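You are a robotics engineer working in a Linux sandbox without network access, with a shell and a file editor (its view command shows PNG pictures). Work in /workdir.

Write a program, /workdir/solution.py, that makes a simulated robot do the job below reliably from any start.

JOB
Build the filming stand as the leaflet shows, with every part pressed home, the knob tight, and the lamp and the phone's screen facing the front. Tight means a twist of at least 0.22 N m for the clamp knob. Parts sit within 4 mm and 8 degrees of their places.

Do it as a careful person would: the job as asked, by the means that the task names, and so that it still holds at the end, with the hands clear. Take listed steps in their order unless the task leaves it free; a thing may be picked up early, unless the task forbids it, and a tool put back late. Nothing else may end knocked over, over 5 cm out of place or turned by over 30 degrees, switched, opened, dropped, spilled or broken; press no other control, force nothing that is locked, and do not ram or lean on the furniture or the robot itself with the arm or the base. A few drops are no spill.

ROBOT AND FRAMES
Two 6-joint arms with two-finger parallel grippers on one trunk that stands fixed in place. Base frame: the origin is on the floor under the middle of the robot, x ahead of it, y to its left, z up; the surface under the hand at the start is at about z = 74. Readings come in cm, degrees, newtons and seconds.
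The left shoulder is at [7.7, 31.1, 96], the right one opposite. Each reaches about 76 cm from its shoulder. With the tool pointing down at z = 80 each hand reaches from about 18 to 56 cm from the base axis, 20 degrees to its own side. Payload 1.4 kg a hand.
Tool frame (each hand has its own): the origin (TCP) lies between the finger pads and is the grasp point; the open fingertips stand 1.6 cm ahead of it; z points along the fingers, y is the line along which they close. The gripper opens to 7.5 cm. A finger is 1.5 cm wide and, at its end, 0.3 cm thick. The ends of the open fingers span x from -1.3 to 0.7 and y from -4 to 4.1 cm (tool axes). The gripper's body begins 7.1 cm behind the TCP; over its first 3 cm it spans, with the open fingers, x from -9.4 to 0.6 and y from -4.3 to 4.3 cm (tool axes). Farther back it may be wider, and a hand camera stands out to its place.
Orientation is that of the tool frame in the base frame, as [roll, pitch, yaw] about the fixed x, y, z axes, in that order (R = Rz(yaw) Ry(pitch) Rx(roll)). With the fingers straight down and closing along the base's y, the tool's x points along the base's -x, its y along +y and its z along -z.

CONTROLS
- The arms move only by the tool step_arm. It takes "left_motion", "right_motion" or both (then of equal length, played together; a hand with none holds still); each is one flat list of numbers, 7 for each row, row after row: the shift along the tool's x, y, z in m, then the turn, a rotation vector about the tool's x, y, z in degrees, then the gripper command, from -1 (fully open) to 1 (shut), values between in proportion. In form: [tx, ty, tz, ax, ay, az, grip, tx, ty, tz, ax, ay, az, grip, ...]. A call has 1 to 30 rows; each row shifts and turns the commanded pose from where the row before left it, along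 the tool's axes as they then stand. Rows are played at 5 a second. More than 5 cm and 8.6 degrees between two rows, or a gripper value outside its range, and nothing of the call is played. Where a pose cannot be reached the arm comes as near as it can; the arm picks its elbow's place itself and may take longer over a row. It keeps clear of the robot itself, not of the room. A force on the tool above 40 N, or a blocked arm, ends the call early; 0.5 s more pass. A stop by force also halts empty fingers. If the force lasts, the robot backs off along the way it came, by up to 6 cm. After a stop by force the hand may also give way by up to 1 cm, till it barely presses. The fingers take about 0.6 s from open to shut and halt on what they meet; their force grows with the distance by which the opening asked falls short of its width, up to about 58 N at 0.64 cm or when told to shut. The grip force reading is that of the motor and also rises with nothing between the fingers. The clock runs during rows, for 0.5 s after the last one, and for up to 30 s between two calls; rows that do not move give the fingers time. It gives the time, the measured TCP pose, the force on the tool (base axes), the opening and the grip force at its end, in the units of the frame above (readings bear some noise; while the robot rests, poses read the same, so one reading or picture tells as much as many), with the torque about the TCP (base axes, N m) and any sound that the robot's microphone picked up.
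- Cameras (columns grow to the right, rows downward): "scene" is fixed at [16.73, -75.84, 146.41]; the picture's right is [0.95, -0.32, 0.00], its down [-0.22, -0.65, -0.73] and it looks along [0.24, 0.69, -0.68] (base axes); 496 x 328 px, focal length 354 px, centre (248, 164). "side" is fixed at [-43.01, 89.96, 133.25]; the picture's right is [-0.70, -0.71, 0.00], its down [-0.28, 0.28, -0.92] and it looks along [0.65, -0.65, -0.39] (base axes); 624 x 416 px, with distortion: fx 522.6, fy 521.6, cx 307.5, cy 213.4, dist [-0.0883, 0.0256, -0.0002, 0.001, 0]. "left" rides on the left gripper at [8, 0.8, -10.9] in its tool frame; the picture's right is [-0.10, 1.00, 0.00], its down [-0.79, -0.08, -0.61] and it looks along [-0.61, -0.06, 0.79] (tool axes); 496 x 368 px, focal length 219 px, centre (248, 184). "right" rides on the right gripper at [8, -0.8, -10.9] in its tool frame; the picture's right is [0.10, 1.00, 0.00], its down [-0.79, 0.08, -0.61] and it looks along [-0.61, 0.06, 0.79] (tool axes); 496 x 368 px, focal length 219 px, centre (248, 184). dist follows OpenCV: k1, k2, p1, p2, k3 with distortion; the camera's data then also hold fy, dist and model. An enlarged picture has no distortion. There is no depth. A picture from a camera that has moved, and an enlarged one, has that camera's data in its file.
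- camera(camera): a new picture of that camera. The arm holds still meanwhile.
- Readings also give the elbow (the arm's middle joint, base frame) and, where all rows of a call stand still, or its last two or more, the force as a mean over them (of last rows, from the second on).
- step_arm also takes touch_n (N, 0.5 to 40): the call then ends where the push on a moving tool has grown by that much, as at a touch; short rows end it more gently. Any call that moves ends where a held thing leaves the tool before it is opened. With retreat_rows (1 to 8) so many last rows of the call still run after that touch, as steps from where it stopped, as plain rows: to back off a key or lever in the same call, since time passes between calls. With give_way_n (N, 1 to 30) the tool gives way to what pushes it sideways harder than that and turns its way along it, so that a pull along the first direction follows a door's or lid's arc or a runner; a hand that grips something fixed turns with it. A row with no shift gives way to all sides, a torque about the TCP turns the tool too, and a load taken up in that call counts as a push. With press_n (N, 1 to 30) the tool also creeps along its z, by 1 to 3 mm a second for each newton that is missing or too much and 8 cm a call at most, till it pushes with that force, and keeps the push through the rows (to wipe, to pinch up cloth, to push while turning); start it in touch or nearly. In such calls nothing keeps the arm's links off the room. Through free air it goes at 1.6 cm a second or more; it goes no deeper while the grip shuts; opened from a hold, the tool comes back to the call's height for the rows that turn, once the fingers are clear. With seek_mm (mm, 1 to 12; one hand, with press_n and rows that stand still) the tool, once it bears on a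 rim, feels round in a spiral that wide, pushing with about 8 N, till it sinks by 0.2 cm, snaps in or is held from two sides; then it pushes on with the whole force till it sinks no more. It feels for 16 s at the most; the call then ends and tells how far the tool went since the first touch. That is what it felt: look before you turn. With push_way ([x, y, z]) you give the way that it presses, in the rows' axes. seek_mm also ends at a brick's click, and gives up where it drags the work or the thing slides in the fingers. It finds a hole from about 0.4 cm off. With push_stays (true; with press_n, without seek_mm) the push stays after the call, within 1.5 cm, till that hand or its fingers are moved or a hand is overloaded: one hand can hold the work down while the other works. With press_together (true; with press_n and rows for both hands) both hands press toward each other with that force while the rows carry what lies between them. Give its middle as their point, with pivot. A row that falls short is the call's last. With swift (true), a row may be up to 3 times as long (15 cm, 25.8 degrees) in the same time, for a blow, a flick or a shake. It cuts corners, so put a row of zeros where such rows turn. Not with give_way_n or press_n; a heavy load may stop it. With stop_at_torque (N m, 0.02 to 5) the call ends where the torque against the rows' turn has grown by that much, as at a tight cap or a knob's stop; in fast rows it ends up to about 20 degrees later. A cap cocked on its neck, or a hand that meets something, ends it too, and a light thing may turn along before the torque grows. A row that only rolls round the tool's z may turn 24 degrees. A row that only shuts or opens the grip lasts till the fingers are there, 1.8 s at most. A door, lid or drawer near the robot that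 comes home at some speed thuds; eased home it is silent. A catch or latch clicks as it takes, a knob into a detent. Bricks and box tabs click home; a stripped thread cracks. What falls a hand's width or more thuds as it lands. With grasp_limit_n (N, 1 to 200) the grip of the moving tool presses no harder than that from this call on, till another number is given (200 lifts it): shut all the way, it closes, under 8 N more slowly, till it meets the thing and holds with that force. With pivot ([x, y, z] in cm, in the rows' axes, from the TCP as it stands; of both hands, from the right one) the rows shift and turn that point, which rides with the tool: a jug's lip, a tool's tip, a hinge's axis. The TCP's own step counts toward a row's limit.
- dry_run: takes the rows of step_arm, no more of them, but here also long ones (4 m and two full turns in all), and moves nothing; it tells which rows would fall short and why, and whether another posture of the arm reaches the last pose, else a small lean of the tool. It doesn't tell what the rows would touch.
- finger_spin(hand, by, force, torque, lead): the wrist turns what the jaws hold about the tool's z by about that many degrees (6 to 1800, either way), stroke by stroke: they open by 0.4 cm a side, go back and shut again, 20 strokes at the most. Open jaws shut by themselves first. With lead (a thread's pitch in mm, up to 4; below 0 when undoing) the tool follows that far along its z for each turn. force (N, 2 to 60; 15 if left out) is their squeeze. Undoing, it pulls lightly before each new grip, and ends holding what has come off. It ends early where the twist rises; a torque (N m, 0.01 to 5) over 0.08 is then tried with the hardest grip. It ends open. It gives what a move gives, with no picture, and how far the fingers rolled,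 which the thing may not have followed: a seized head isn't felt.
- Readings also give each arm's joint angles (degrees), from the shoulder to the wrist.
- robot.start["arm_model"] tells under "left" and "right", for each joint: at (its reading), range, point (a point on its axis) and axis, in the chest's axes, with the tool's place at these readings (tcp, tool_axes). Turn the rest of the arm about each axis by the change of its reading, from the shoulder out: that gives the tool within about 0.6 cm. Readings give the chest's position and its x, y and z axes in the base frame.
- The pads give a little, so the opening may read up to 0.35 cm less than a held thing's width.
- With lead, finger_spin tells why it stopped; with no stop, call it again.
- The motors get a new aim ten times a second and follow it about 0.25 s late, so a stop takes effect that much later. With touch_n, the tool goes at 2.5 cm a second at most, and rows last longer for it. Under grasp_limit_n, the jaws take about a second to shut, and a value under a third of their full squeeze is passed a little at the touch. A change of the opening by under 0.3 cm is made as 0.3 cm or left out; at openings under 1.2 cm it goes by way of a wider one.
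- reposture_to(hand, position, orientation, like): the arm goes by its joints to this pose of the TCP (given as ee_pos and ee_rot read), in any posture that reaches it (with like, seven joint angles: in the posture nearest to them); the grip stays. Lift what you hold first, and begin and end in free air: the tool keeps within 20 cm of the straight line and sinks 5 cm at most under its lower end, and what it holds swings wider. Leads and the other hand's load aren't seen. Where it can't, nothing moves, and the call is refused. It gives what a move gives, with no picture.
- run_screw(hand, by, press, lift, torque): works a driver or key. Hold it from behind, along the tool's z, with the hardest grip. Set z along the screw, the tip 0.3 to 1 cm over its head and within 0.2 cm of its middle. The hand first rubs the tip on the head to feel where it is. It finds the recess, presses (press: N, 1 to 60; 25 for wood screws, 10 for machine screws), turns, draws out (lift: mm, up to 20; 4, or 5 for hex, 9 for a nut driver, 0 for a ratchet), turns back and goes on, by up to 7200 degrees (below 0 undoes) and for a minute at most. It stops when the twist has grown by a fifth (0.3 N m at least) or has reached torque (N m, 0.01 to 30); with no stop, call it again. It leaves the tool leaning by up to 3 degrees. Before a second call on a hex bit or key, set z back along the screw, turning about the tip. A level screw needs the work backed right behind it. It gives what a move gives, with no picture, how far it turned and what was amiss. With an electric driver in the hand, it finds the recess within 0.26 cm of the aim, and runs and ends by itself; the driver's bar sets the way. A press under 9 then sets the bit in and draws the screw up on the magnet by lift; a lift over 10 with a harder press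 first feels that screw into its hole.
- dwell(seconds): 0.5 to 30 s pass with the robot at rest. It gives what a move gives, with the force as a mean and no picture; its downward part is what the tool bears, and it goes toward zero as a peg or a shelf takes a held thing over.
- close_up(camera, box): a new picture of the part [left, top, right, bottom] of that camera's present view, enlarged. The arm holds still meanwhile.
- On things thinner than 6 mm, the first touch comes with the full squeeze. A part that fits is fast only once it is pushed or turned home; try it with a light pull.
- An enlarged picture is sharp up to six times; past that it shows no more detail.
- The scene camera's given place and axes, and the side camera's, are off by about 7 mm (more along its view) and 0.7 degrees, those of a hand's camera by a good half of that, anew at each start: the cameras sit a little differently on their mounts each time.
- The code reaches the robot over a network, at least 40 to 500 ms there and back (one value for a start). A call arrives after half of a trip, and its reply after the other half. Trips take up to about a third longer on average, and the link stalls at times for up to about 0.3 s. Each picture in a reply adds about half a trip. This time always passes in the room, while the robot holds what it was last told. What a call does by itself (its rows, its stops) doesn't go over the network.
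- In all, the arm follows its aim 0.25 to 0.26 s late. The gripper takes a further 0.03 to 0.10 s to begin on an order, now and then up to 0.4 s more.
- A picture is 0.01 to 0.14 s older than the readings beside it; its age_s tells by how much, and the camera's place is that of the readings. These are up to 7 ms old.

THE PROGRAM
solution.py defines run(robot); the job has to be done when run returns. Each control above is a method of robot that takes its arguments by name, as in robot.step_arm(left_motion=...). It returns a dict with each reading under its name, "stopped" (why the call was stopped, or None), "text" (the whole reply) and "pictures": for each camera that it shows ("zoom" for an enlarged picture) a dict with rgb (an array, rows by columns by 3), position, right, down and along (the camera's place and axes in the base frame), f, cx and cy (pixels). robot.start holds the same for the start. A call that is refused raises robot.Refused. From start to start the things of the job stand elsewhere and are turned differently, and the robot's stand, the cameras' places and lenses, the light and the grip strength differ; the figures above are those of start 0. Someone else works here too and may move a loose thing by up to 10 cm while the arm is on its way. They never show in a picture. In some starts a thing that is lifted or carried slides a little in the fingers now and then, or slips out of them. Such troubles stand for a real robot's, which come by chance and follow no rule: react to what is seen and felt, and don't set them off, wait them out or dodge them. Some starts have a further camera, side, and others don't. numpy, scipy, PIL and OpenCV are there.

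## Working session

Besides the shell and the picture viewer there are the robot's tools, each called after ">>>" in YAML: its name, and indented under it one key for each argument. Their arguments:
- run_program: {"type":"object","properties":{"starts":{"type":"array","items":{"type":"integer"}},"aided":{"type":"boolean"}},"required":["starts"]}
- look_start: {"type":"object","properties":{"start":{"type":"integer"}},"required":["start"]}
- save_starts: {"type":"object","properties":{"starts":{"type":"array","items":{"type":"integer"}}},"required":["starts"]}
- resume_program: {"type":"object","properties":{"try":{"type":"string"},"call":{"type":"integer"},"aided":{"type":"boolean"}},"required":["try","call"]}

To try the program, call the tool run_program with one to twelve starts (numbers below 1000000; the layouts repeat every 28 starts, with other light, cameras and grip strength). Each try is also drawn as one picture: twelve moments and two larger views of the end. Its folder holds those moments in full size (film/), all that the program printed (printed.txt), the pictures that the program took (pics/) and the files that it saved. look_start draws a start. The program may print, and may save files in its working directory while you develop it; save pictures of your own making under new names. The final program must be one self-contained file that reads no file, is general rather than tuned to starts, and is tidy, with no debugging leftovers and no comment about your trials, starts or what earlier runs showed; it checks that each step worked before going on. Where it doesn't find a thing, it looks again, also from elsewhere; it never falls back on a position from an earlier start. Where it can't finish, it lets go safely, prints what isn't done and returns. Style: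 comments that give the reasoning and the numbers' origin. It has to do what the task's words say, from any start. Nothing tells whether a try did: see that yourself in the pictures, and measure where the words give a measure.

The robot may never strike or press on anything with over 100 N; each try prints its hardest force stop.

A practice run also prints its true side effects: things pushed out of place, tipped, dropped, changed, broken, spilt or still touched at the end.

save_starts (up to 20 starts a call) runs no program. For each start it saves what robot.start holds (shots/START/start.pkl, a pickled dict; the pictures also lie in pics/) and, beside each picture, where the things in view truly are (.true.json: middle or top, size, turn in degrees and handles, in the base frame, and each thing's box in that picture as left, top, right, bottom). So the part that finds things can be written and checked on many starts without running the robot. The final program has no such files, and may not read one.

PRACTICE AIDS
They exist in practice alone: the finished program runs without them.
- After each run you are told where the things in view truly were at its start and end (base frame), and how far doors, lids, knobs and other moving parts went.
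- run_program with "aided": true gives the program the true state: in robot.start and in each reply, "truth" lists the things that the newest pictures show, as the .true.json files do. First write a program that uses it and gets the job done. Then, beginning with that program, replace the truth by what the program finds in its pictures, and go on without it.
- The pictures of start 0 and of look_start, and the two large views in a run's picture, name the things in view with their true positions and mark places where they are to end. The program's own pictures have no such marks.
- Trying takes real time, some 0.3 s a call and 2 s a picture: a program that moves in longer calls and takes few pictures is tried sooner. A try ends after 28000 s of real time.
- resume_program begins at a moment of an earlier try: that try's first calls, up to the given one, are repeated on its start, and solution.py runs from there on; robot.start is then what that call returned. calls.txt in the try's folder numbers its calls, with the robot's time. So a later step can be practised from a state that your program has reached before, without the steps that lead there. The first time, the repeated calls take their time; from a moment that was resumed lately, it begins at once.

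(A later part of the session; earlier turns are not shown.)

```bash
cd /workdir && sed -n 1,330p src/k_job.py
```

```text
from j_scout import *

# --------------------------------------------------------------------------------------
# The job.
# --------------------------------------------------------------------------------------
ORDER = (REMOTE, COLUMN, SLEEVE, SHORT_ARM, SLEEVE, LONG_ARM, SLEEVE, MEDIUM_ARM, KNOB, CRADLE, LAMP, MICROPHONE, PHONE, WINDSCREEN)
UNCLAMPED = (REMOTE, CRADLE, LAMP, MICROPHONE, PHONE, WINDSCREEN)


def nearest_turn(thing, goal):
    """The symmetry by which a part at its goal is turned."""
    return inv(nearest(thing, goal.T))


class Job:
    def __init__(self, robot):
        self.robot = Link(robot)
        self.bench = Bench(self.robot)
        self.planner, self.scout = Planner(self.bench), Scout(self.bench)
        self.base, self.built, self.placed, self.done, self.knob_turns = None, [], {}, {}, 0.0

    # ---- looking while at work

    def rethink_hold(self, view, arm, guesses=None):
        """Believe the load's pose in the hand that a view bears out best: of some guesses, or of all to which it may have swung."""
        thing, search, cov = arm.load, Search(self.bench, [view], True), spread(0.25, 0.1, 0.25, 4, 4, 4)
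        if guesses is None:
            poses = arm.T @ np.array([shift(x, 0, z) @ about(PAD * Z, turn(Y, angle)) @ thing.local
                                      for x, z, angle in RANDOM.normal(size=(4000, 3)) * (0.9, 0.9, 25)])
            guesses = inv(arm.T) @ search.unlike(thing.kind, poses, search.judge(thing.kind, poses, 0.2), 4)
        results = [fit([view], [(thing.shape, np.eye(4))], arm.T @ local, in_axes(arm.T, cov), self.bench.hiders(thing))
                   for local in (thing.local, *guesses)]
        scores = np.array([result.support for result in results])
        if thing.kind is PHONE:
            # Its long edges fit in many places, so colour counts too, and it takes much to give up the present pose.
            scores *= search.judge(PHONE, np.array([result.T for result in results]), 0.1) * np.r_[1.4, np.ones(len(guesses))]
        if scores.argmax() and results[scores.argmax()].support > SEEN:
            thing.reset(arm, inv(arm.T) @ results[scores.argmax()].T, cov / 4)

    def look_at_load(self, arm, guesses=()):
        """See how the hand holds its load. guesses: other poses that it may have in the hand."""
        bench, thing = self.bench, arm.load
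        for margin, guesses in ((1 + len(guesses) / 3, guesses), (4, None)):
            view = bench.picture(arm.side, thing.corners, margin)
            if guesses is None or len(guesses):
                self.rethink_hold(view, arm, guesses)
            if bench.observe(view, thing, jump=SLIP).support > SEEN:
                thing.tumbled = False
                return
        thing.tumbled = True
        raise Trouble(f"the {thing.name} does not sit in the hand as it should")

    def look_at_stand(self, arm, points=None, margin=1.0, jump=None, camera=None, also=()):
        """Fit the held part and all built parts in one picture, so that the camera's errors cancel."""
        view = self.bench.picture(camera or arm.side, points, margin)
        whole = self.bench.observe(view, self.base, jump, self.built[1:])
        for thing in [*self.built, *also][len(self.built) == 1:]:
            self.bench.observe(view, thing)
        if arm.load:
            if arm.load.kind is PHONE and view.name in SIDES and not self.bench.edge_on(view, arm.load):
                self.rethink_hold(view, arm)
            self.bench.observe(view, arm.load, jump=SLIP if view.name in SIDES else None)
        return whole.support

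    # ---- taking and letting go

    def grasp(self, thing, pick):
        """Come in along the fingers, close them on the thing, and check the width."""
        bench, arm = self.bench, pick.arm
        offered, guide = isinstance(thing.parent, Arm), thing.parent if thing.parent in bench.all(PHONE_BLOCK) else thing
        if not offered:
            self.planner.tried.append((arm, thing.T @ pick.grasp))
            bench.park(arm.twin)
        arm.opening = pick.opening
        bench.go(arm, thing.T @ pick.grasp @ shift(z=-STAND_OFF if offered else -BACK))
        for back in (BACK, 2) if offered else (2,):
            view, before = bench.picture(arm.side, guide.corners, 2.5 if back == BACK else 1.5), thing.T
            result = bench.observe(view, guide, jump=SLIP if offered else NUDGE if bench.loose(guide) else None)
            # If it is hidden from here, the last look has to do.
            if result.support < SEEN and result.count > 35:
                thing.checked = guide.checked = False
                raise Trouble(f"the {thing.name} is not where it was")
            if not offered and np.linalg.norm(thing.corners - apply(before, thing.kind.body.corners), axis=1).max() > 2.5:
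                raise Trouble(f"the {thing.name} has moved")
            if not arm.line(thing.T @ pick.grasp @ shift(z=-back), 0.3):
                raise Trouble(f"the hand was stopped short of the {thing.name}")
        # A pinch askew is shallow, so the fingertips go on a little, even if they then rest on the table.
        T = thing.T @ pick.grasp @ shift(z=0.2 * pick.skewed)
        arm.settle(T @ shift(z=-2), T[:3, 3], in_axes(T, spread(0.2, 0.15, 0.4, 2, 2, 2)))
        if not arm.line(T, 0.3):
            raise Trouble(f"the hand was stopped short of the {thing.name}")
        arm.settle(T, T[:3, 3], in_axes(T, spread(0.15, 0.12, 0.12, 2, 2, 2)))
        # 8 N hold the foam well, and flatten it by a third.
        arm.grip(0, 8 if thing.kind.soft else FULL_GRIP)
        # The pads give, so the opening reads up to 0.35 cm less than the width. What is pinched askew may swing square.
        least = 0.4 * pick.width if pick.skewed or thing.kind.soft else pick.width - 0.5
        if not least < arm.width < pick.width + 0.25:
            thing.checked = False
            if guide is not thing:
                self.lose(thing)
            raise Trouble(f"the fingers did not close on the {thing.name} as planned")

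    def take(self, thing, pick):
        """Grasp a thing and lift it clear of where it lay or stood, or have the other hand let go of it."""
        arm, giver = pick.arm, thing.parent if isinstance(thing.parent, Arm) else None
        self.grasp(thing, pick)
        if giver:
            self.let_go(giver, arm, STAND_OFF)
        else:
            thing.hand_to(arm)
        # The pads square the thing up and centre it.
        held, middle = thing.local, apply(thing.local @ pick.grasp, PAD * Z)
        axes = np.array([way * held[:3, :3] @ axis for _, axis, _, _ in thing.kind.grips for way in (1, -1)])
        across = axes[axes[:, 1].argmax()] if pick.skewed else (held @ pick.grasp)[:3, 1]
        squared = shift(y=-middle[1]) @ about(middle, swing(across, Y)) @ held
        thing.reset(arm, squared, spread(0.15, 0.05, 0.15, 1, 2, 1))
        arm.load = thing
        if giver:
            self.bench.park(giver)
        elif not arm.line(shift(z=3) @ arm.T, 0.3):
            raise Trouble(f"the {thing.name} did not come up freely")
        self.look_at_load(arm, slide(held, squared, 4) if pick.skewed else ())

    def let_go(self, arm, parent=None, back=BACK, width=0.0):
        """Open just enough to leave, also if what was gripped springs back to a width, and draw back along the fingers."""
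        thing, arm.load = arm.load, None
        if thing:
            thing.hand_to(parent)
            width = np.ptp(thing.kind.body.corners[:, 0]) * thing.kind.soft
        arm.grip(max(arm.width, width) + 1.2)
        arm.line(arm.T @ shift(z=-back))

    def find(self, kind):
        """A thing of this kind that is not built in yet: the one in hand, or else the nearest to the stand."""
        things = [t for t in self.bench.all(kind) if t not in self.built] or [self.scout.missing(kind)]
        return min(things, key=lambda t: (self.bench.loose(t), norm(t.middle - (self.base or t).middle)))

    def lift(self, thing, goal=None):
        self.scout.inspect(thing)
        # The search for a grasp in a tight place goes partly by chance.
        for _ in range(4):
            pick = self.planner.pick(thing, goal)
            if pick:
                return self.take(thing, pick)
        thing.checked = False
        raise Trouble(f"no way to take the {thing.name}")

    def fetch(self, thing, goal, afresh):
        """Get a part into a grasp with which it can be fitted, if need be a new one, and bring it over its mate."""
        bench, planner, stale = self.bench, self.planner, afresh and isinstance(thing.parent, Arm)
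        for _ in range(8):
            if not isinstance(thing.parent, Arm):
                self.lift(thing, goal)
            arm, held = thing.parent, thing.local
            self.withdraw(arm, goal)
            direct = planner.direct(arm, goal)
            direct.cost, stale = direct.cost + 12 * stale, False
            meeting, pick = planner.meeting(arm, goal) if direct.cost > PASS + 4 else (None, None)
            cost = min(direct.cost, pick.cost if pick else np.inf)
            spot = planner.putting(arm, goal) if cost > PUT + 4 else None
            if spot and spot.cost < cost:
                self.set_down(spot)
            elif cost == np.inf and thing.kind.steady:
                self.put_aside(thing)
            elif cost < direct.cost:
                bench.go(arm, meeting @ inv(thing.local))
                self.look_at_load(arm)
                self.take(thing, pick)
            elif cost < np.inf:
                bench.park(arm.twin)
                spare = leeway(arm.joints(direct.tool_at(goal.rise + 1))) > 2
                bench.go(arm, direct.tool_at(goal.rise + spare))
                self.look_at_load(arm)
                if max(np.divide(apart(held, thing.local), (0.5, 6))) < 1:
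                    return direct
        raise Trouble(f"no way to carry the {thing.name}")

    def withdraw(self, arm, goal):
        """Lift the load straight out of its mate, if it is in or on it."""
        offset = arm.load.T[:3, 3] - goal.T[:3, 3]
        if norm(offset[:2]) < 2 and offset[2] < goal.rise:
            arm.line(shift(z=goal.rise + 0.5 - offset[2]) @ arm.T, 0.2)

    def set_down(self, plan):
        bench, arm = self.bench, plan.arm
        thing = arm.load
        bench.park(arm.twin)
        bench.go(arm, plan.tool_at(2))
        if not thing.tumbled:
            self.look_at_load(arm)
        arm.line(plan.tool_at(1), 0.2)
        arm.settle(plan.tool_at(1), thing.middle, spread(0.4, 0.4, 0.3, 1.5, 1.5, 3))
        arm.line(plan.tool_at(plan.short or -0.25), 0.12)
        self.let_go(arm, bench.room)
        bench.lay(thing)
        thing.loosen(spread(0.15, 0.15, 0.5, 4, 4, 2))
        bench.rests_like(thing, plan.T)
        thing.checked = bench.observe(bench.picture(arm.side, thing.corners, 1.5), thing, jump=NUDGE).support > 0.5
        thing.checked &= not thing.tumbled

    def put_aside(self, thing):
        if not isinstance(thing.parent, Arm):
            self.lift(thing)
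        spot = self.planner.putting(thing.parent)
        if spot is None:
            spot, thing.tumbled = self.planner.lowering(thing.parent), True
        if spot is None:
            raise Trouble(f"no room to put the {thing.name} down")
        self.set_down(spot)

    def empty_hands(self, but=None):
        for arm in self.bench.arms.values():
            if arm.load and arm.load.kind is not but:
                self.put_aside(arm.load)

    # ---- the base

    def drag(self, base, pick, path):
        """Slide the base along a path. It weighs 2.6 kg, of which the hand bears its payload of 1.4."""
        bench, arm = self.bench, pick.arm
        self.grasp(base, pick)
        base.hand_to(arm)
        # The rest of its weight makes 7 N of friction, and twists the wrist by 4 degrees.
        twist = sum(between(A, B)[5] for A, B in zip(path, path[1:]))
        beyond = path[-1] @ turn(Z, np.clip(math.degrees(twist) / 2, -4, 4))
        way = (path[-1, :3, 3] - path[0, :3, 3]) * (1, 1, 0)
        arm.load, base.checked = base, False
        try:
            # Much faster than 1 cm a second, the base chatters and takes the board along.
            arm.follow(arm.joints(np.array([*path[1:], beyond]) @ inv(base.local)), 0.13, force=7 * way / max(norm(way), 6))
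        finally:
            arm.load = None
            bench.lay(base)
        arm.play([arm.rest(arm.q)] * 2)
        self.let_go(arm)
        base.loosen(spread(0.6, 0.6, 1, 5, 5, 3))
        bench.rests_like(base, path[0])
        bench.board.loosen(spread(0.4, 0.4, 0, 0, 0, 0.6))

    def move_base(self):
        bench = self.bench
        self.empty_hands()
        base = self.base = self.find(BASE)
        for _ in range(8):
            self.scout.inspect(base)
            path, blocking = self.planner.base_path(base)
            bench.reserved = [(BASE.body, T) for T in ([base.T] if path is None else path[::2])]
            for thing in sorted(blocking, key=lambda t: -t.middle[2]):
                self.put_aside(thing)
            if path is None:
                break
            self.drag(base, *self.planner.dragging(base, path))
            self.scout.follow_board()
        bench.reserved = [(Shape(box(28, 20, 0, 20, "black", (2, 0)), None), base.T)]
        self.built = [base]

    # ---- fitting a part

    def hover(self, plan, gap, slack, aside=(0, 0), tries=6):
        """Hold the load's lower end a gap over its mate's mouth, to within some slack."""
        T = shift(*aside) @ plan.tool_at(plan.goal.depth + gap)
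        if abs(plan.offset[2] - plan.goal.depth - gap) > 0.3:
            plan.arm.line(T, 0.2)
        plan.arm.settle(T, plan.mouth, spread(slack, slack, 3 * slack, *[16 * slack] * 3), tries)

    def look_across(self, plan):
        """Have the free hand see the load and its mate from the side, if it can get there."""
        arm, middle = plan.arm, plan.T[:3, 3] + plan.goal.depth * Z
        eye = arm.eye.T[:3, 3] - middle
        try:
            self.bench.go_look(middle, 22, middle + np.array([eye, eye * (-1, -1, 1), Z]), arm)
        except Trouble as trouble:
            return print(f"Leaving out a view: {trouble}.")
        self.look_at_stand(arm, np.vstack([plan.goal.parent.corners, arm.load.corners]), 2, camera=arm.twin.side)

    def line_up(self, plan, across):
        """Bring the load just over its mate's mouth, and see from all sides how the two stand."""
        arm = plan.arm
        self.hover(plan, 0.8, 0.15)
        self.look_at_stand(arm, np.vstack([plan.goal.parent.corners, arm.load.corners]))
        if across:
            self.look_across(plan)
        self.hover(plan, 0.4, 0.1)
        for camera in self.bench.eyes.keys() - SIDES:
            self.look_at_stand(arm, plan.mouth[None], 6, camera=camera)
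        self.look_at_stand(arm, plan.mouth + np.outer((2.5, -1.5), Z), 3)

    def tap(self, plan, aside):
        """Lower the load lightly a little aside of the mouth's middle; returns where it starts and where it ends."""
        self.hover(plan, 0.3, 0.05, aside, 3)
        start = plan.offset[:2]
        plan.arm.line(shift(*aside) @ plan.tool_at(plan.goal.depth - 0.75), 0.1, force=-Z)
        return np.array([start, plan.offset[:2]])

    def enter(self, plan):
        """Bring the load's lower end into its mate.

        The parts have no chamfers and about 1 mm of play, and the cameras are as far out. The wrist is too soft
        to slide a part about on a rim, so it is tapped down, each time where the mouth now most likely is.
        """
        arm, goal = plan.arm, plan.goal
        if self.look_at_stand(arm, jump=NUDGE) < 0.25:
            self.base.checked = False
            raise Trouble("the stand is not where it was")
        self.hover(plan, goal.rise - goal.depth, 0.15)
        # Of an offset at a slot, only the part across it counts.
        drift, tight = np.zeros(2), np.outer(goal.T[:2, 1], goal.T[:2, 1]) if goal.finish == "slot" else np.eye(2)
        for doubt, taps in ((0.09, 4), (0.09, 6), (0.15, 8), (0.22, 8)):
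            # The holding hand's camera is a poor judge of the phone and of the foam.
            self.line_up(plan, taps > 4 or goal.finish == "slot" or arm.load.kind.soft)
            mouths = doubt * RANDOM.normal(size=(600, 2)) @ tight
            odds, near = np.ones(600), np.exp(-((mouths[:, None] - mouths) ** 2).sum(2) / (2 * 0.06 ** 2))
            for _ in range(taps):
                start, end = self.tap(plan, mouths[(near @ odds).argmax()] - drift / 2) @ tight
                if plan.offset[2] < goal.depth - min(0.42, goal.depth / 2):
                    return
                # The load creeps sideways as it comes down and bears on the rim, and has tried all that way.
                drift += 0.6 * (end - start - drift)
                for spot in np.linspace(start, end, 4):
                    odds *= 1 - 0.5 * np.exp(-((mouths - spot) ** 2).sum(1) / (2 * 0.06 ** 2))
        raise Trouble(f"the {arm.load.name} does not go in")

    def sink(self, plan):
        """Slide the load down in short strokes, each aimed at the mate's axis anew. If it sticks, press a little."""
        stuck, lowest = 0, plan.offset[2]
        while stuck < 4 and lowest > plan.short + 0.25:
            plan.arm.line(plan.tool_at(max(plan.short - 0.1, lowest - 2)), 0.2, force=-2 * stuck * Z)
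            stuck, lowest = stuck + 1 if plan.offset[2] > lowest - 0.15 else 0, min(lowest, plan.offset[2])

    def slot_in(self, plan):
```

```bash
cd /workdir && sed -n 330,606p src/k_job.py
```

```text
    def slot_in(self, plan):
        """Put a long part into a slot that is barely longer: one corner first, on to the slot's end, and then level.

        Leaning by 7 degrees, its other corner stays 1.8 cm higher, and the slot's walls guide it down. It is led
        0.7 cm past the end, so that the soft wrist keeps it there with a newton or two.
        """
        arm, goal, half = plan.arm, plan.goal, plan.arm.load.kind.shape.high[0]
        leaning = max((Drop(0, arm, goal, shift(-way) @ about(way * half * X, turn(Y, 7 * way)), tip=way * half * X)
                       for way in (1, -1)), key=lambda option: leeway(arm.joints(option.tool_at(goal.rise))))
        self.enter(leaning)
        onward, half_in = plan.T[:3, :3] @ unit(leaning.tip), leaning.tool_at(goal.depth / 2)
        at_end = shift(*1.7 * onward) @ half_in
        arm.follow(arm.joints(np.array([half_in, *slide(at_end, shift(*0.7 * onward) @ plan.tool_at(0.3), 4)])), 0.1)
        self.sink(plan)
        self.look_across(plan)
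        if plan.offset[2] > 0.45:
            raise Trouble(f"the {arm.load.name} does not lie in its slot")

    def push(self, arm):
        """Push straight down, ever harder, up to 32 N: catches take 25 at most. A snap is followed through by 4 N more."""
        force, catches = 2, self.robot.open_catches
        arm.grip(0)
        while force < 32 and self.robot.open_catches >= catches:
            force += 6
            if not arm.play([arm.rest(arm.q, -(force - step) * Z) for step in (3, 0, 0)]):
                break
        if self.robot.open_catches < catches:
            arm.play([arm.rest(arm.q, -(force + 4) * Z)] * 3)
        arm.play([arm.rest(arm.q, -share * force * Z) for share in (0.7, 0.4, 0.15)])
        arm.play([arm.rest(arm.q)])

    def twist(self, arm, knob, stroke, speed):
        """One stroke on the knob, and back. Returns by how many degrees the hand turned, and whether the knob stopped it.

        It stops at 0.42 N m: about twice what is asked for, since the reading is rough, and half what the thread bears.
        """
        T = knob.T @ stroke[0]
        arm.line(T, 0.3)
        arm.settle(T, T[:3, 3], in_axes(T, spread(0.15, 0.12, 0.2, 2, 2, 4)))
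        arm.grip(0)
        if not 3.2 < arm.width < 3.9:
            raise Trouble("the fingers did not close on the knob")
        arm.follow(arm.joints(knob.T @ stroke[1:]), speed, force=-Z, stop_at_torque=0.42)
        resists = "torque" in str(arm.reply["stopped"])
        arm.grip(5.0)
        reached = np.argmin([apart(arm.T, knob.T @ G)[1] for G in stroke])
        arm.follow(arm.joints(shift(z=0.3) @ knob.T @ stroke[reached::-1]), 1.3)
        return reached * apart(stroke[0], stroke[1])[1], resists

    def tighten(self, knob, goal):
        """Screw the knob down, stroke by stroke, until it sits on the top hub and fresh strokes hardly turn it.

        The thread takes six turns. A hand that is off its axis may be stopped sooner, so a stop is put to the
        test by a short, slow stroke, and by three if it comes early.
        """
        bench, stops = self.bench, 0
        arm, stroke = self.planner.stroke(knob)
        bench.park(arm.twin)
        arm.opening = 5.0
        bench.go(arm, knob.T @ stroke[0] @ shift(z=-BACK))
        knob.loosen(spread(0, 0, 0.3, 0, 0, 0))
        self.look_at_stand(arm, knob.corners, 3, also=[knob])
        for _ in range(12 + 600 // len(stroke)):
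            angle, resists = self.twist(arm, knob, stroke[:8], 0.35) if stops else self.twist(arm, knob, stroke, 0.7)
            self.knob_turns, stops = self.knob_turns + angle / 360, (stops + 1) * resists
            knob.loosen(spread(0.02, 0.02, 0.1, 0.1, 0.1, 0.1))
            self.look_at_stand(arm, knob.corners, 2, also=[knob])
            if stops >= (2 if self.knob_turns > 5.5 else 4) and angle < 28 and knob.local[2, 3] < goal.local[2, 3] + 0.25:
                return self.let_go(arm)
        raise Trouble("the knob does not get tight")

    def look_for_hang(self, views, thing, goal):
        """Fit a part in its seat and in each way that it may hang above it, and believe the best.

        Returns its support, or None if the views show too little of the part.
        """
        bench = self.bench
        symmetry = nearest_turn(thing, goal)
        hangs = [shift(z=z) for z in np.arange(0, min(goal.depth, 3) + 0.3, 0.4)]
        if goal.finish == "slot":
            half = thing.kind.shape.high[0]
            hangs += [shift(0.3 * way, 0, goal.depth / 2) @ turn(Y, -way * math.degrees(goal.depth / half / 2)) for way in (1, -1)]
        others = [(t.shape, t.T) for t in bench.things if not (t is thing or bench.rides_on(t, thing) or t.kind is WORK_BOARD)]
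        riders = [(t.shape, inv(thing.T) @ t.T) for t in bench.things if t is thing or bench.rides_on(t, thing)]
        views = [view for view in views if not bench.edge_on(view, thing)]
        tallies = np.zeros((len(hangs), 2))
        for view, (tally, hang) in itertools.product(views, zip(tallies, hangs)):
            view.camera = view.eye.T
            T = goal.T @ hang @ symmetry
            result = fit([view], riders, T, in_axes(goal.T, 3 * SEATED), others)
            # A fit that has crept up or down bears out another height than the one that it began at.
            tally += (result.support - 0.1 * abs(result.T[2, 3] - T[2, 3])) * result.count, result.count
        if tallies[0, 1] < 35:
            return None
        supports = tallies[:, 0] / np.maximum(tallies[:, 1], 35)
        # Hanging takes more evidence than sitting.
        best = np.argmax(supports + 0.04 * (np.arange(len(hangs)) == 0))
        thing.reset(goal.parent, goal.local @ hangs[best] @ symmetry, SEATED + spread(0, 0, 0.15 * (best > 0), 0, 0, 0))
        for view in views:
            bench.observe(view, thing)
        return supports[best]

    def look_at_seat(self, arm, thing, goal):
        """Take a part to be in its seat, and check that. Returns how far above its place it is."""
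        thing.reset(goal.parent, goal.local @ nearest_turn(thing, goal), SEATED)
        self.look_at_stand(arm, thing.corners, 3)
        for other_sides in range(3):
            view = self.bench.picture(arm.side, thing.corners, 2)
            if (self.look_for_hang([view], thing, goal) or 0) > SEEN:
                return thing.local[2, 3] - goal.local[2, 3]
            if other_sides < 2:
                arm = self.bench.go_look(thing.middle, 24, [view.camera[:3, 3]])
                self.look_at_stand(arm, thing.corners, 6, NUDGE)
        self.lose(thing)
        raise Trouble(f"the {thing.name} is not in its seat")

    def bring(self, thing, goal, afresh):
        """Put a part into its seat and let go. Returns the arm that has the better sight of it."""
        plan = self.fetch(thing, goal, afresh)
        if goal.finish == "slot":
            self.slot_in(plan)
        else:
            self.enter(plan)
            self.sink(plan)
        if goal.finish == "press" and wrist_lever(plan.arm.T) < 7:
            self.push(plan.arm)
        self.let_go(plan.arm, goal.parent)
        return plan.arm.twin if goal.finish == "slot" else plan.arm

    def press_home(self, thing, goal, high):
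        """Press a seated part, each time from a new grasp, until it sits low and its catch has been heard."""
        for presses in range(4):
            latched = self.robot.open_catches <= 0
            # After three pushes, a catch that stays silent has taken unheard.
            if high < (0.6 if latched and goal.finish == "press" else 0.3) and (latched or presses == 3):
                return
            if presses < 3:
                pick = self.planner.pressing(thing)
                self.grasp(thing, pick)
                self.push(pick.arm)
                self.let_go(pick.arm, width=pick.width)
                high = self.look_at_seat(pick.arm, thing, goal)
        raise Trouble(f"the {thing.name} does not go home")

    def fit_part(self, kind, goal, afresh):
        """One step of the leaflet, from whatever state an earlier try has left; afresh: from a new grasp."""
        self.empty_hands(kind)
        thing = self.find(kind)
        self.scout.inspect(self.base)
        # A knob that has been turned may be on its thread, and must not be pulled.
        afresh = afresh and not (kind is KNOB and self.knob_turns > 0)
        if isinstance(thing.parent, Arm) and (thing.tumbled or afresh) and kind.steady:
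            self.withdraw(thing.parent, goal)
            spot = self.planner.putting(thing.parent) or thing.tumbled and self.planner.lowering(thing.parent)
            if spot:
                self.set_down(spot)
                thing.checked = False
        # What faces backward, or hangs on the end of its slot, has to come out again.
        amiss = kind in BACKS and apart(thing.T, goal.T)[1] > (3.5 if goal.finish == "slot" else 90)
        if thing.parent is not goal.parent or afresh or amiss:
            arm = self.bring(thing, goal, afresh)
        else:
            arm = self.bench.go_look(thing.middle, 24)
        high = self.look_at_seat(arm, thing, goal)
        if goal.finish == "turn":
            self.tighten(thing, goal)
        elif goal.finish == "slot" and high > 0.6:
            raise Trouble(f"the {thing.name} hangs on the end of its slot")
        else:
            self.press_home(thing, goal, high)
        return thing

    # ---- mishaps, and the whole

    def lose(self, thing):
        """A thing has fallen: it lies somewhere below, any way up."""
        thing.reset(self.bench.room, shift(*thing.middle[:2], BOARD) @ thing.kind.rests[0], spread(4, 4, 1, 20, 20, 20))
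        thing.checked, thing.sure, thing.tumbled = False, False, True

    def recover(self, goal=None):
        """After a mishap: see what the hands still hold, and free the empty ones."""
        bench, reply = self.bench, self.robot.call("dwell", seconds=0.5)
        for arm in bench.arms.values():
            arm.take(reply)
            thing = arm.load
            if thing and arm.width < 0.4:
                arm.load = None
                # What slips out over its mate most likely drops into it.
                if goal and norm((thing.T - goal.T)[:2, 3]) < 0.5:
                    thing.hand_to(goal.parent)
                else:
                    self.lose(thing)
        for arm in bench.arms.values():
            if not arm.load and bench.clearance(arm, arm.q[None])[0] < 2:
                self.let_go(arm, back=STAND_OFF if arm.twin.load else BACK)
            elif arm.load and goal:
                self.withdraw(arm, goal)
        for arm in bench.arms.values():
            if arm.load and arm.load.tumbled and not arm.twin.load:
                # Up in free air, less lies behind it to confuse the picture.
                with contextlib.suppress(Trouble):
                    bench.park(arm.twin)
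                    bench.stretch(arm)
                    self.look_at_load(arm)

    def attempt(self, step, goal=None):
        """Do a step, trying again after mishaps; the step is told whether to start afresh."""
        for tries in range(9):
            try:
                if tries:
                    self.recover(goal)
                return step(tries in (2, 4, 6))
            except Exception as trouble:
                print(f"Trying again: {trouble}.")
        raise Trouble("nine tries have failed")

    def look_over(self):
        """Look at the finished stand from three sides. Returns the steps whose parts are not as they should be."""
        bench, views = self.bench, []
        middle = apply(self.base.T, (*SOCKET, 17))
        for _ in range(3):
            arm = bench.go_look(middle, 32, [middle + Z] + [view.camera[:3, 3] for view in views])
            self.look_at_stand(arm, jump=NUDGE)
            views.append(bench.keep(bench.picture(arm.side, np.vstack([t.corners for t in self.built]))))
        search, wrong = Search(bench, views), []
        for step, (thing, goal) in self.done.items():
            support = self.look_for_hang(views, thing, goal) if thing.kind in UNCLAMPED else None
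            if support is None:
                continue
            if support < 0.25:
                self.lose(thing)
            elif thing.kind in BACKS and search.facing(thing.kind, thing.T) < -0.1:
                thing.reset(thing.parent, thing.local @ turn(Z, 180), SEATED)
            elif thing.local[2, 3] < goal.local[2, 3] + 0.35:
                continue
            wrong.append(step)
        return wrong

    def build(self):
        for step, (kind, goal) in enumerate(leaflet(self.base, self.placed)):
            if step not in self.done:
                self.robot.open_catches = int(goal.finish == "press")
                thing = self.attempt(functools.partial(self.fit_part, kind, goal), goal)
                self.built.append(thing)
                self.placed[kind], self.done[step] = thing, (thing, goal)

    def work(self):
        self.attempt(lambda afresh: self.scout.survey())
        self.attempt(lambda afresh: self.move_base())
        for _ in range(3):
            self.build()
            wrong = self.attempt(lambda afresh: self.look_over())
            if not wrong:
                return
            for step in wrong:
                self.built.remove(self.done.pop(step)[0])
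        raise Trouble("some parts do not stay as they should")

    def stand_clear(self):
        """Put down whatever is still held, and take both hands away."""
        self.empty_hands()
        for arm in self.bench.arms.values():
            self.bench.park(arm)


def run(robot):
    job = Job(robot)
    try:
        job.work()
        print("The stand is built and checked.")
    except Trouble as trouble:
        print(f"Giving up: {trouble}. Not done:", ", ".join(kind.name for step, kind in enumerate(ORDER) if step not in job.done))
    try:
        job.recover()
        job.attempt(lambda afresh: job.stand_clear())
    except Exception as trouble:
        print(f"The hands are not clear: {trouble}.")
```

```bash
cd /workdir && cat l2; cat dev/cp.py dev/w1.py; ls runs/059_start212 | head -40; ./l2 212 "" "" 170 | grep -n "STEP\|WRONG\|Trying" | cut -c1-170 | head -50
```

```text
#!/bin/bash
# l2 start [from-pattern] : condensed log
cd /workdir; d=$(ls -d runs/* | grep "start$1\$" | tail -1); echo $d; awk "/${2:-.}/{f=1} f" $d/log.txt | grep -v "${3:-^  o[0-9]\|settle\|cands\|CHECK\|^    \|aid.py}" | sed 's/  */ /g; s/\[ /[/g; s/ \]/]/g; s/\([[ -]\)0\./\1./g' | cut -c1-${4:-200}
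# load a checkpoint offline: j=cp('044_start68',901)
from aid import *
import harness
def cp(folder,n):
    class Un(pickle.Unpickler):
        def find_class(s,m,n): return Exception if n=='Refused' else super().find_class(m,n)
        def persistent_load(s,p): return harness.KINDS[p[1]] if p[0]=='kind' else None
    j=Un(open(f'/workdir/runs/{folder}/cp{n}.pkl','rb')).load()[0]
    for t in j.bench.things: t.squashed=None
    A=j.bench.arms;A['left'].twin,A['right'].twin=A['right'],A['left']
    return j
def goal_of(j,step): 
    return next(g for i,(k,g) in enumerate(k_job.leaflet(j.base,j.placed)) if i==step)
from offline import *
import json,glob
def V(run,n):
    calls=[int(l.split()[0]) for l in open(f'/workdir/runs/{run}/calls.txt') if 'close_up' in l];f=sorted(glob.glob(f'/workdir/runs/{run}/pics/*_zoom.png'),key=lambda f:int(f.split('/')[-1][:-9]))[calls.index(n)];p=json.load(open(f[:-3]+'json'));p['rgb']=cv2.imread(f)[...,::-1].copy();return View(p,campose(p))
if __name__=='__main__':
  ims=[]
  for run,n in (('042_start70',1058),('042_start70',1077),('042_start70',1089),('042_start74',1196),('042_start74',1222),('042_start74',1238),('042_start74',1239),('042_start74',1203)):
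    v=V(run,n);hsv=cv2.cvtColor(v.rgb,cv2.COLOR_RGB2HSV);m=(hsv[...,1]>130)&(hsv[...,0]<16)&(hsv[...,0]>7)
    m=cv2.morphologyEx(np.uint8(m),cv2.MORPH_OPEN,np.ones((9,9)));_,_,st,_=cv2.connectedComponentsWithStats(m);x,y,w,h,_=st[1+st[1:,4].argmax()]
    r=int(max(w,h)*.65);c=cv2.getRectSubPix(v.rgb,(2*r,2*r),(float(x+w/2),float(y+h/2)));ims.append(cv2.resize((255*(c/255)**.6).astype(np.uint8),(300,300),interpolation=cv2.INTER_CUBIC))
  mont(ims,'v/a.png',4)
calls.txt
cp1070.pkl
cp1083.pkl
cp1301.pkl
cp1468.pkl
cp1621.pkl
cp167.pkl
cp1780.pkl
cp1942.pkl
cp2106.pkl
cp2237.pkl
cp231.pkl
cp2425.pkl
cp291.pkl
cp32.pkl
cp341.pkl
cp378.pkl
cp410.pkl
cp479.pkl
cp539.pkl
cp575.pkl
cp68.pkl
cp740.pkl
cp786.pkl
cp81.pkl
cp837.pkl
cp896.pkl
cp959.pkl
film
film.png
log.txt
o029.jpg
o030.jpg
o031.jpg
o032.jpg
o033.jpg
o034.jpg
o035.jpg
o036.jpg
o037.jpg
37:[68 t=230 cpu=61] STEP base
42:[78 t=271 cpu=64] SAYS Trying again: the medium arm is not where it was.
43:[81 t=277 cpu=64] STEP base
62:[167 t=458 cpu=73] STEP shutter remote 
78:[231 t=549 cpu=76] STEP column 
94:[291 t=651 cpu=81] STEP sleeve 
105:[341 t=721 cpu=85] STEP short arm 
115:[378 t=780 cpu=88] STEP sleeve 
125:[410 t=835 cpu=92] STEP long arm 
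142:[479 t=947 cpu=98] STEP sleeve 
156:[539 t=1045 cpu=104] STEP medium arm 
166:[575 t=1104 cpu=107] STEP clamp knob 
191:[740 t=1516 cpu=117] STEP cradle 
203:[786 t=1588 cpu=121] STEP lamp 
216:[837 t=1665 cpu=126] STEP microphone 
233:[896 t=1766 cpu=132] STEP phone 
246:[959 t=1896 cpu=139] STEP windscreen 
269:[1070 t=2088 cpu=154] STEP over
270:[1083 t=2129 cpu=158] WRONG [10] {'shutt': np.float64(0.02), 'colum': np.float64(0.11), 'sleev': np.float64(-.08), 'short': np.float64(-.03), 'long ': np.float64(0.01
271:[1083 t=2129 cpu=158] STEP lamp 
314:[1297 t=2462 cpu=172] SAYS Trying again: the lamp does not go in.
315:[1301 t=2470 cpu=172] STEP lamp 
344:[1466 t=2686 cpu=182] SAYS Trying again: the lamp does not go in.
345:[1468 t=2688 cpu=182] STEP lamp afresh
374:[1619 t=2893 cpu=194] SAYS Trying again: the lamp does not go in.
375:[1621 t=2896 cpu=194] STEP lamp 
404:[1778 t=3105 cpu=204] SAYS Trying again: the lamp does not go in.
405:[1780 t=3108 cpu=204] STEP lamp afresh
434:[1938 t=3320 cpu=215] SAYS Trying again: the lamp does not go in.
435:[1942 t=3328 cpu=215] STEP lamp 
464:[2104 t=3545 cpu=226] SAYS Trying again: the lamp does not go in.
465:[2106 t=3548 cpu=226] STEP lamp afresh
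486:[2236 t=3738 cpu=237] SAYS Trying again: the lamp is not in its seat.
487:[2237 t=3741 cpu=237] STEP lamp 
528:[2425 t=4039 cpu=263] STEP over
529:[2437 t=4076 cpu=267] WRONG [] {'shutt': np.float64(0.0), 'colum': np.float64(0.12), 'sleev': np.float64(-.07), 'short': np.float64(-.04), 'long ': np.float64(0.02), 
```

```bash
cd /workdir && cat dev/aid.py | cut -c1-200 | head -150; grep -n "LAMP" src/d_parts.py src/h_plan.py | cut -c1-250
```

```text
"""logging hooks"""
from harness import *
import k_job,builtins
from k_job import Job,Scout,wrist_lever
sl=lambda T:round(math.degrees(math.acos(np.clip(-T[2,2],-1,1))))
def wrap(cls,name,before=None,after=None):
    f=getattr(cls,name)
    def g(self,*a,**k):
        if before: before(self,*a,**k)
        r=f(self,*a,**k)
        if after: after(self,r,*a,**k)
        return r
    setattr(cls,name,g)
def hooks(robot):
    now=lambda j=0:f"[{robot.n} t={robot.last['t']:.0f} cpu={time.process_time():.0f}]"
    wrap(Job,'grasp',lambda j,th,p:log(now(j),'GRASP',th.name,p.arm.side,f'cost {p.cost:.1f} slant {sl(th.T@p.grasp)}','skew'*p.skewed,'at',th.middle.round(1),'grip',p.grasp[:3,3]),
         lambda j,r,th,p:log('  width',p.arm.width,'want',p.width,'off',between(th.T@p.grasp,p.arm.T)*DEG))
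    wrap(Job,'take',None,lambda j,r,th,p:log('  in hand',between(inv(p.grasp),th.local)*DEG))
    st=lambda tag:(lambda j,r,p:log(' ',now(j),tag,'off',between(p.T,p.arm.load.T)*DEG,'h %.2f'%p.offset[2]))
    wrap(k_job.Planner,'direct',None,lambda p,r,arm,g:log('  direct %.1f'%r.cost))
    wrap(Job,'sink',None,st('sink'))
    def hov(j,r,p,*a,**k): j._h=p.offset
    wrap(Job,'hover',None,hov)
    def tapped(j,r,p,aside,*a):
        d=between(p.T,p.arm.load.T)*DEG;log(f'  tap[{j.robot.n}] aim',np.array(aside),'hover',j._h[:2],'land',p.offset[:2],'h %.2f'%(p.offset[2]-p.goal.depth),'rot',d[3:].round(1))
    wrap(Job,'tap',None,tapped)
    wrap(Job,'enter',lambda j,p:log(now(j),'FIT',p.arm.side,f'cost {p.cost:.1f} slant {sl(p.tool_at(0))} short {p.short:.1f}'))
    wrap(Job,'look_at_seat',None,lambda j,r,arm,th,g:log(' ',now(j),'left high %.2f'%r,truth_of(j.robot,th) or ''))
    wrap(Job,'drag',None,lambda j,r,base,p,path:log(' ',now(j),'dragged off',between(path[-1],base.T)*DEG))
    wrap(Job,'set_down',lambda j,p:log(now(j),'PUT',p.T[:3,3]))
    wrap(Job,'push',None,lambda j,r,arm,**k:log(' ',now(j),'push snap',j.robot.open_catches<=0,'lever %.1f'%wrist_lever(arm.T)))
    wrap(Job,'fit_part',lambda j,k,g,a:(save(j,j.robot,k.name),log(now(j),'STEP',k.name,'afresh'*a)),None)
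    wrap(Job,'move_base',lambda j:(save(j,j.robot,'base'),log(now(j),'STEP base')),None)
    wrap(Job,'look_over',lambda j:(save(j,j.robot,'over'),log(now(j),'STEP over')),lambda j,r:log(now(j),'WRONG',r,{t.name[:5]:round(t.local[2,3]-g.local[2,3],2) for t,g in j.done.values()}))
    wrap(Search,'adopt',None,lambda s,r,k,res,*a:log('  adopt',k.name,f'{res.score:.2f}','clear'*int(res.clear),r.middle.round(1),'tilt %d'%sl(r.T@turn(X,180)),len(s.clues),'views'))
    wrap(Search,'collect',None,lambda s,r,*a:log(' ',now(),'collected; missing',[k.name for k in r]))
    wrap(Scout,'look_for',None,lambda s,r,th,*a:r.score>.12 or log('  notfound',th.name,f'{r.score:.2f}'))
    wrap(Scout,'take_stock',lambda s,a,b:save((s,a,b),robot,'stock'))
    wrap(Scout,'seek',lambda s,th:log(now(),'SEEK',th.name))
    wrap(Job,'twist',None,lambda j,r,arm,k,*a:log(' ',now(j),'twist',round(r[0]),r[1],'turns %.2f'%j.knob_turns,'z %.2f'%(k.local[2,3]-14)))
    wrap(Job,'rethink_hold',lambda j,v,arm,*a:setattr(j,'_l',arm.load.local),lambda j,r,v,arm,*a:log('  rethink',arm.load.name,v.name,between(j._l,arm.load.local)*DEG,'pad',apply(inv(arm.load.local),P
    wrap(Scout,'face_phone',None,lambda s,r,p:log('  faced',p.middle,round(heading(p.T[:,0]))))
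    def pr(*a):
        builtins.print(*a);log(now(),'SAYS',*a)
        if sys.exc_info()[0] and not issubclass(sys.exc_info()[0],Trouble): log(traceback.format_exc())
    k_job.print=sys.modules['j_scout'].print=pr
def stop(*a): raise SystemExit
def main(robot,survey_only=False):
    try:
        r=resumed(robot)
        if r:
            hooks(r[0]);j=r[1];k_job.Job=lambda robot:(setattr(k_job,'Job',Job),j)[1]
            j.scout.survey=lambda:None
            if j.built: j.move_base=lambda:None
            k_job.run(r[0])
        else:
            robot=Proxy(robot)
            if survey_only: Scout.take_stock=stop
            hooks(robot);patch();k_job.run(robot)
    except SystemExit: pass
    except Exception: log(traceback.format_exc())
src/d_parts.py:89:LAMP = Kind("lamp", PEG + box(2.18, 2.18, 1.4, 2.0, "black", radius=0.08) + box(6.4, 1.94, 2.0, 6.6, "black", radius=0.3)
src/h_plan.py:512:    for kind, arm, length in ((CRADLE, MEDIUM_ARM, 8.0), (LAMP, LONG_ARM, 11.5), (MICROPHONE, SHORT_ARM, 7.5)):
```

```bash
cd /workdir && sed -n '203,215p;271,290p;486,527p' <(./l2 212 "" "" 190) | cut -c1-190; sed -n 80,100p src/d_parts.py | cut -c1-220
```

```text
[786 t=1588 cpu=121] STEP lamp 
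 adopt lamp .28 [50.6 -29.5 78.9] tilt 0 1 views
 adopt lamp .27 clear [50.6 -29.6 78.9] tilt 0 2 views
[791 t=1598 cpu=123] GRASP lamp right cost 1.2 slant 5 at [50.6 -29.6 78.9] grip [.06 . 5.3]
 width 1.95 want 2.0 off [.09 -. -.11 -.37 .38 .13]
 in hand [.06 -.13 -.06 1.86 .49 .18]
 direct .6
[809 t=1632 cpu=123] FIT right cost .6 slant 7 short .0
 tap[821] aim [. -.] hover [-.04 -.02] land [-.11 -.03] h -.75 rot [. .6 -.1]
 [826 t=1653 cpu=125] sink off [-.23 -.07 .46 -.03 .07 .09] h .46
 [830 t=1658.4] step_arm {} stopped: None {'heard': 'snap'}
 [833 t=1662 cpu=125] push snap True lever 2.5
 [837 t=1665 cpu=126] left high .11 
[1083 t=2129 cpu=158] STEP lamp 
[1083 t=2129 cpu=159] GRASP lamp left cost 13.8 slant 14 at [34.8 .7 87.9] grip [.18 . 5.28]
 width 1.93 want 2.0 off [-.03 .07 -.07 -.2 .3 -.5]
 in hand [-.16 .05 -.21 -1.2 -.7 .37]
 direct inf
[1095 t=2164 cpu=160] PUT [33.44 55.96 74.53]
 [1096 t=2172.6] step_arm {} stopped: None {'heard': 'pop'}
 adopt lamp .36 clear [36.4 53.7 75.3] tilt 91 1 views
[1105 t=2187 cpu=161] GRASP lamp left cost 5.2 slant 1 at [36.4 53.7 75.3] grip [. -.7 3.2]
 width 6.33 want 6.4 off [-. .14 .05 -.06 -.26 .1]
 in hand [.09 -.03 -.02 -.01 -.36 .16]
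 direct inf
[1116 t=2210 cpu=162] GRASP lamp right cost 4.2 slant 56 at [44.3 -9.3 88.8] grip [.12 . 5.29]
 width 1.93 want 2.0 off [-.02 -.03 -.07 .28 .05 .2]
 in hand [-.13 -.02 -.01 .52 -.23 -.1]
 direct .5
[1134 t=2248 cpu=162] FIT right cost .5 slant 12 short .0
 tap[1150] aim [.01 .02] hover [-.01 -.02] land [-.04 .01] h .17 rot [.3 .1 -.]
 tap[1153] aim [.05 .06] hover [.02 .01] land [.04 -.02] h .27 rot [.3 -.1 .2]
 tap[1157] aim [-.01 .12] hover [-.05 .03] land [-.02 -.03] h .17 rot [.3 -.1 -.4]
[2236 t=3738 cpu=237] SAYS Trying again: the lamp is not in its seat.
[2237 t=3741 cpu=237] STEP lamp 
 adopt lamp .18 [30.3 .3 76.9] tilt 91 1 views
 adopt lamp .35 clear [30.2 .4 76.6] tilt 91 2 views
[2241 t=3748 cpu=250] GRASP lamp right cost 11.5 slant 30 skew at [30.2 .4 76.6] grip [3.12 1.19 4.28]
 width 4.58 want 4.807069571310642 off [-.01 .12 -.2 .1 -.47 -.11]
 rethink lamp right [-.38 .14 .14 1.15 .69 3.16] pad [2.75 .41 4.3]
 in hand [.18 -.16 -.12 .71 .74 -4.08]
 direct inf
[2250 t=3775 cpu=252] PUT [44.95 -42.5 75.36]
[2258 t=3793 cpu=254] GRASP lamp right cost 5.7 slant 16 at [42.2 -41.5 75.3] grip [. .68 3.38]
 width 6.33 want 6.4 off [.06 .03 .06 .19 .18 .18]
 in hand [. -.01 .05 .39 -.29 -.03]
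 direct inf
[2270 t=3815 cpu=254] GRASP lamp left cost 4.3 slant 40 at [36. -7.3 84.1] grip [-.12 . 5.29]
 width 1.93 want 2.0 off [. .06 -.11 .23 -.18 -.09]
 in hand [.1 -.02 -.2 .08 2.27 .19]
 direct .6
[2288 t=3858 cpu=256] FIT left cost .6 slant 11 short .0
 tap[2302] aim [. -.01] hover [-.04 .13] land [.05 .12] h .11 rot [-.4 -.1 .2]
 tap[2306] aim [-.03 -.03] hover [.02 .05] land [.04 .04] h .16 rot [-.5 -.3 .5]
 tap[2310] aim [-.04 -.07] hover [.02 .01] land [.04 -.03] h .20 rot [-.5 -.5 .7]
 tap[2314] aim [-.05 -.08] hover [. -.02] land [.04 .01] h .22 rot [-.5 -.6 .3]
 tap[2336] aim [-.01 -.] hover [-.14 .06] land [-.12 .11] h .11 rot [-.5 -.2 .3]
 tap[2340] aim [.01 -.03] hover [-.08 .12] land [-.06 .03] h .09 rot [-.5 -.2 .4]
 tap[2344] aim [.03 -.01] hover [.11 -.11] land [.24 -.02] h -.57 rot [-.3 -.6 .]
 [2349 t=3938 cpu=261] sink off [.24 -.03 .24 -.28 -.61 .06] h .24
 [2353 t=3942.8] step_arm {} stopped: None {'heard': 'snap'}
 [2356 t=3947 cpu=261] push snap False lever 1.6
 [2360 t=3950 cpu=261] left high .00 
[2360 t=3950 cpu=261] GRASP lamp left cost 1.1 slant 14 at [35.9 .8 87.8] grip [-.18 . 5.28]
 width 1.93 want 2.0 off [.08 . .13 -.86 -.24 .2]
 [2380 t=3983 cpu=262] push snap False lever .1
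 [2384 t=3987 cpu=262] left high .09 
[2384 t=3987 cpu=262] GRASP lamp left cost 1.0 slant 14 at [36.1 .7 87.9] grip [-.18 . 5.28]
 width 1.93 want 2.0 off [.01 .08 -.16 -.04 .3 .38]
 [2398 t=4007 cpu=262] push snap False lever .4
 [2402 t=4010 cpu=263] left high .08 
[2402 t=4010 cpu=263] GRASP lamp left cost 1.0 slant 14 at [36.1 .8 87.9] grip [-.18 . 5.28]
 width 1.95 want 2.0 off [-.02 .11 -.22 -.79 -.21 .22]
 [2421 t=4036 cpu=263] push snap False lever .2
 [2425 t=4039 cpu=263] left high .07 
SHORT_ARM, LONG_ARM = stand_arm("short arm", 7.5, "red"), stand_arm("long arm", 11.5, "blue")
MEDIUM_ARM = stand_arm("medium arm", 8.0, "yellow")
KNOB = Kind("clamp knob", lathe([(1.81, 0), (1.81, 1.79), (1.61, 1.99)], "black")
            + lathe([(0.45, -0.01), (0.45, 0)], "hole", sides=12),
            lathe([(1.87, 0), (1.87, 2.0)], "black", sides=12), turns=24, rests=[-Z, X, Z], steady=2, grips=all_round(1.2, 3.6))
CRADLE = Kind("cradle", PEG + box(15.6, 1.78, 1.4, 1.73, "light") + walls((15.6, 1.78), (15.0, 1.01), 1.73, 3.39, "light"),
              PEG + box(15.6, 1.8, 1.4, 3.4, "light"), turns=2, rests=[Y, Z], mass=0.05,
              grips=[((x, 0, 2.6), Y, 1.8, (x / 4) ** 2) for x in (0, -2.5, 2.5, -5, 5, -6.8, 6.8)]
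              + [((x, 0, 2.4), Z, 2.0, (x / 4) ** 2) for x in (-2.6, 2.6, -3.8, 3.8, -5.5, 5.5)] + [((0, 0, 0.25), X, 1.2, 4)])
LAMP = Kind("lamp", PEG + box(2.18, 2.18, 1.4, 2.0, "black", radius=0.08) + box(6.4, 1.94, 2.0, 6.6, "black", radius=0.3)
            + box(5.8, 0.04, 2.28, 6.29, "led", (0, -0.99)),
            PEG + box(2.2, 2.2, 1.4, 2.0, "black") + box(6.4, 2.0, 2.0, 6.6, "black"),
            rests=[(0, 1, 0.02), (0, -1, 0.02), X, -X, Z], steady=2, mass=0.08,
            grips=[((0, 0, 4.6), Y, 2.0, 0), ((0, 0, 5.5), Y, 2.0, 0.2), ((0, 0, 4.3), X, 6.4, 0.6), ((0, 0, 5.2), X, 6.4, 0.7),
                   ((0, 0, 3.2), X, 6.4, 0.7), ((2.2, 0, 4.3), Z, 4.6, 1.2), ((-2.2, 0, 4.3), Z, 4.6, 1.2), ((0, 0, 1.7), X, 2.2, 1.5)])
MICROPHONE = Kind("microphone", PEG + box(2.2, 2.2, 1.4, 2.59, "black", radius=0.08)
                  + lathe([(0.8, 2.59), (0.8, 5.95), (0.65, 6.1)], "metal"),
                  PEG + box(2.2, 2.2, 1.4, 2.6, "black") + lathe([(0.85, 2.6), (0.85, 6.1)], "metal", sides=8),
                  turns=4, rests=[(1, 0, 0.088)],
                  grips=both_ways((0, 0, 2.3), 2.2) + both_ways((0, 0, 1.9), 2.2, 0.3) + both_ways((0, 0, 4.0), 1.6, 0.4)
                  + both_ways((0, 0, 5.1), 1.6, 0.6) + [((0, 0, 3.05), Z, 6.1, 4)])
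```

```bash
cd /workdir && awk '/^\[1083 /{f=1} f' runs/059_start212/log.txt | grep -v "settle\|cands" | head -48 | cut -c1-190
```

```text
[1083 t=2129 cpu=158] WRONG [10] {'shutt': np.float64(0.02), 'colum': np.float64(0.11), 'sleev': np.float64(-0.08), 'short': np.float64(-0.03), 'long ': np.float64(0.01), 'mediu': np.float64
CHECKPOINT 1083 lamp
[1083 t=2129 cpu=158] STEP lamp 
[1083 t=2129 cpu=159] GRASP lamp left cost 13.8 slant 14  at [34.8  0.7 87.9] grip [0.18 0.   5.28]
  o277 [1088] lamp sup 0.84 n 143 d [ 0.16 -0.05  0.1  -0.61 -1.66 -0.62] 
  width 1.93 want 2.0 off [-0.03  0.07 -0.07 -0.2   0.3  -0.5 ]
  o278 [1094] lamp sup 0.71 n 318 d [ 0.06 -0.05  0.19 -1.05 -1.19 -0.08] 
  in hand [-0.16  0.05 -0.21 -1.2  -0.7   0.37]
  direct inf
[1095 t=2164 cpu=160] PUT [33.44 55.96 74.53]
  [1096 t=2172.6] step_arm {} stopped: None {'heard': 'pop'}
  o279 [1103] lamp sup 0.57 n 176 d [ 0.34 -0.83 -0.1  -0.98 -0.28 -0.32] 
  o280 [1105] lamp sup 0.18 n 167 d [ 0.01  0.01 -0.13 -0.08  0.08 -0.32] 
  adopt lamp 0.36 clear [36.4 53.7 75.3] tilt 91 1 views
[1105 t=2187 cpu=161] GRASP lamp left cost 5.2 slant 1  at [36.4 53.7 75.3] grip [ 0.  -0.7  3.2]
  o281 [1107] lamp sup 0.82 n 475 d [0.11 0.03 0.08 0.91 0.38 0.04] 
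  width 6.33 want 6.4 off [-0.    0.14  0.05 -0.06 -0.26  0.1 ]
  o282 [1114] lamp sup 0.78 n 439 d [ 0.02  0.05  0.06  0.21  0.09 -0.17] 
  in hand [ 0.09 -0.03 -0.02 -0.01 -0.36  0.16]
  direct inf
  o283 [1116] lamp sup 0.80 n 439 d [-0.01  0.03  0.02  0.27  0.08  0.11] 
[1116 t=2210 cpu=162] GRASP lamp right cost 4.2 slant 56  at [44.3 -9.3 88.8] grip [0.12 0.   5.29]
  o284 [1118] lamp sup 0.71 n 118 d [-0.17 -0.09  0.18 -0.47 -0.17  0.04] 
  o285 [1120] lamp sup 0.75 n 102 d [-0.02 -0.11 -0.01 -0.39  0.28 -0.2 ] 
  width 1.93 want 2.0 off [-0.02 -0.03 -0.07  0.28  0.05  0.2 ]
  o286 [1132] lamp sup 0.76 n 80 d [ 0.06 -0.04  0.   -0.44  0.21 -0.23] 
  in hand [-0.13 -0.02 -0.01  0.52 -0.23 -0.1 ]
  direct 0.5
  o287 [1134] lamp sup 0.79 n 78 d [-0.01  0.03 -0.05 -0.22  0.   -0.04] 
[1134 t=2248 cpu=162] FIT right cost 0.5 slant 12 short 0.0
  o288 [1135] base sup 0.67 n 399 d [ 0.4  -0.31  0.01 -0.22 -0.1   3.72] 
  o288 [1135] base sup 0.44 n 194 d [-0.06 -0.22  0.02 -0.06 -0.07  0.76] 
  o288 [1135] shutter remote sup 0.45 n 25 d [-0.05 -0.1   0.14  0.04 -0.18  0.54] 
  o288 [1135] column sup 0.00 n 0 d [0. 0. 0. 0. 0. 0.] 
  o288 [1135] sleeve sup 0.00 n 0 d [0. 0. 0. 0. 0. 0.] 
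  o288 [1135] short arm sup 0.00 n 0 d [0. 0. 0. 0. 0. 0.] 
  o288 [1135] sleeve sup 0.00 n 0 d [0. 0. 0. 0. 0. 0.] 
  o288 [1135] long arm sup 0.35 n 52 d [-0.12  0.22 -0.15 -0.33 -0.17 -0.92] 
  o288 [1135] sleeve sup 0.00 n 0 d [0. 0. 0. 0. 0. 0.] 
  o288 [1135] medium arm sup 0.00 n 0 d [0. 0. 0. 0. 0. 0.] 
  o288 [1135] clamp knob sup 0.58 n 21 d [ 0.09  0.    0.02  0.08  0.12 -0.17] 
  o288 [1135] cradle sup 0.30 n 54 d [ 0.05 -0.11 -0.02  0.74 -0.03  0.32] 
  o288 [1135] microphone sup 0.00 n 0 d [0. 0. 0. 0. 0. 0.] 
  o288 [1135] phone sup 0.57 n 47 d [-0.06 -0.17  0.11  0.54 -0.76 -1.41] 
  o288 [1135] windscreen sup 0.00 n 0 d [0. 0. 0. 0. 0. 0.] 
  o288 [1135] lamp sup 0.65 n 83 d [ 0.    0.03 -0.03 -0.08  0.01 -0.1 ] 
  o289 [1139] base sup 0.51 n 513 d [ 0.41 -0.06  0.14  0.32 -1.79  3.6 ] 
  o289 [1139] base sup 0.28 n 420 d [ 0.05 -0.07  0.05  0.12 -0.09  0.53] 
```

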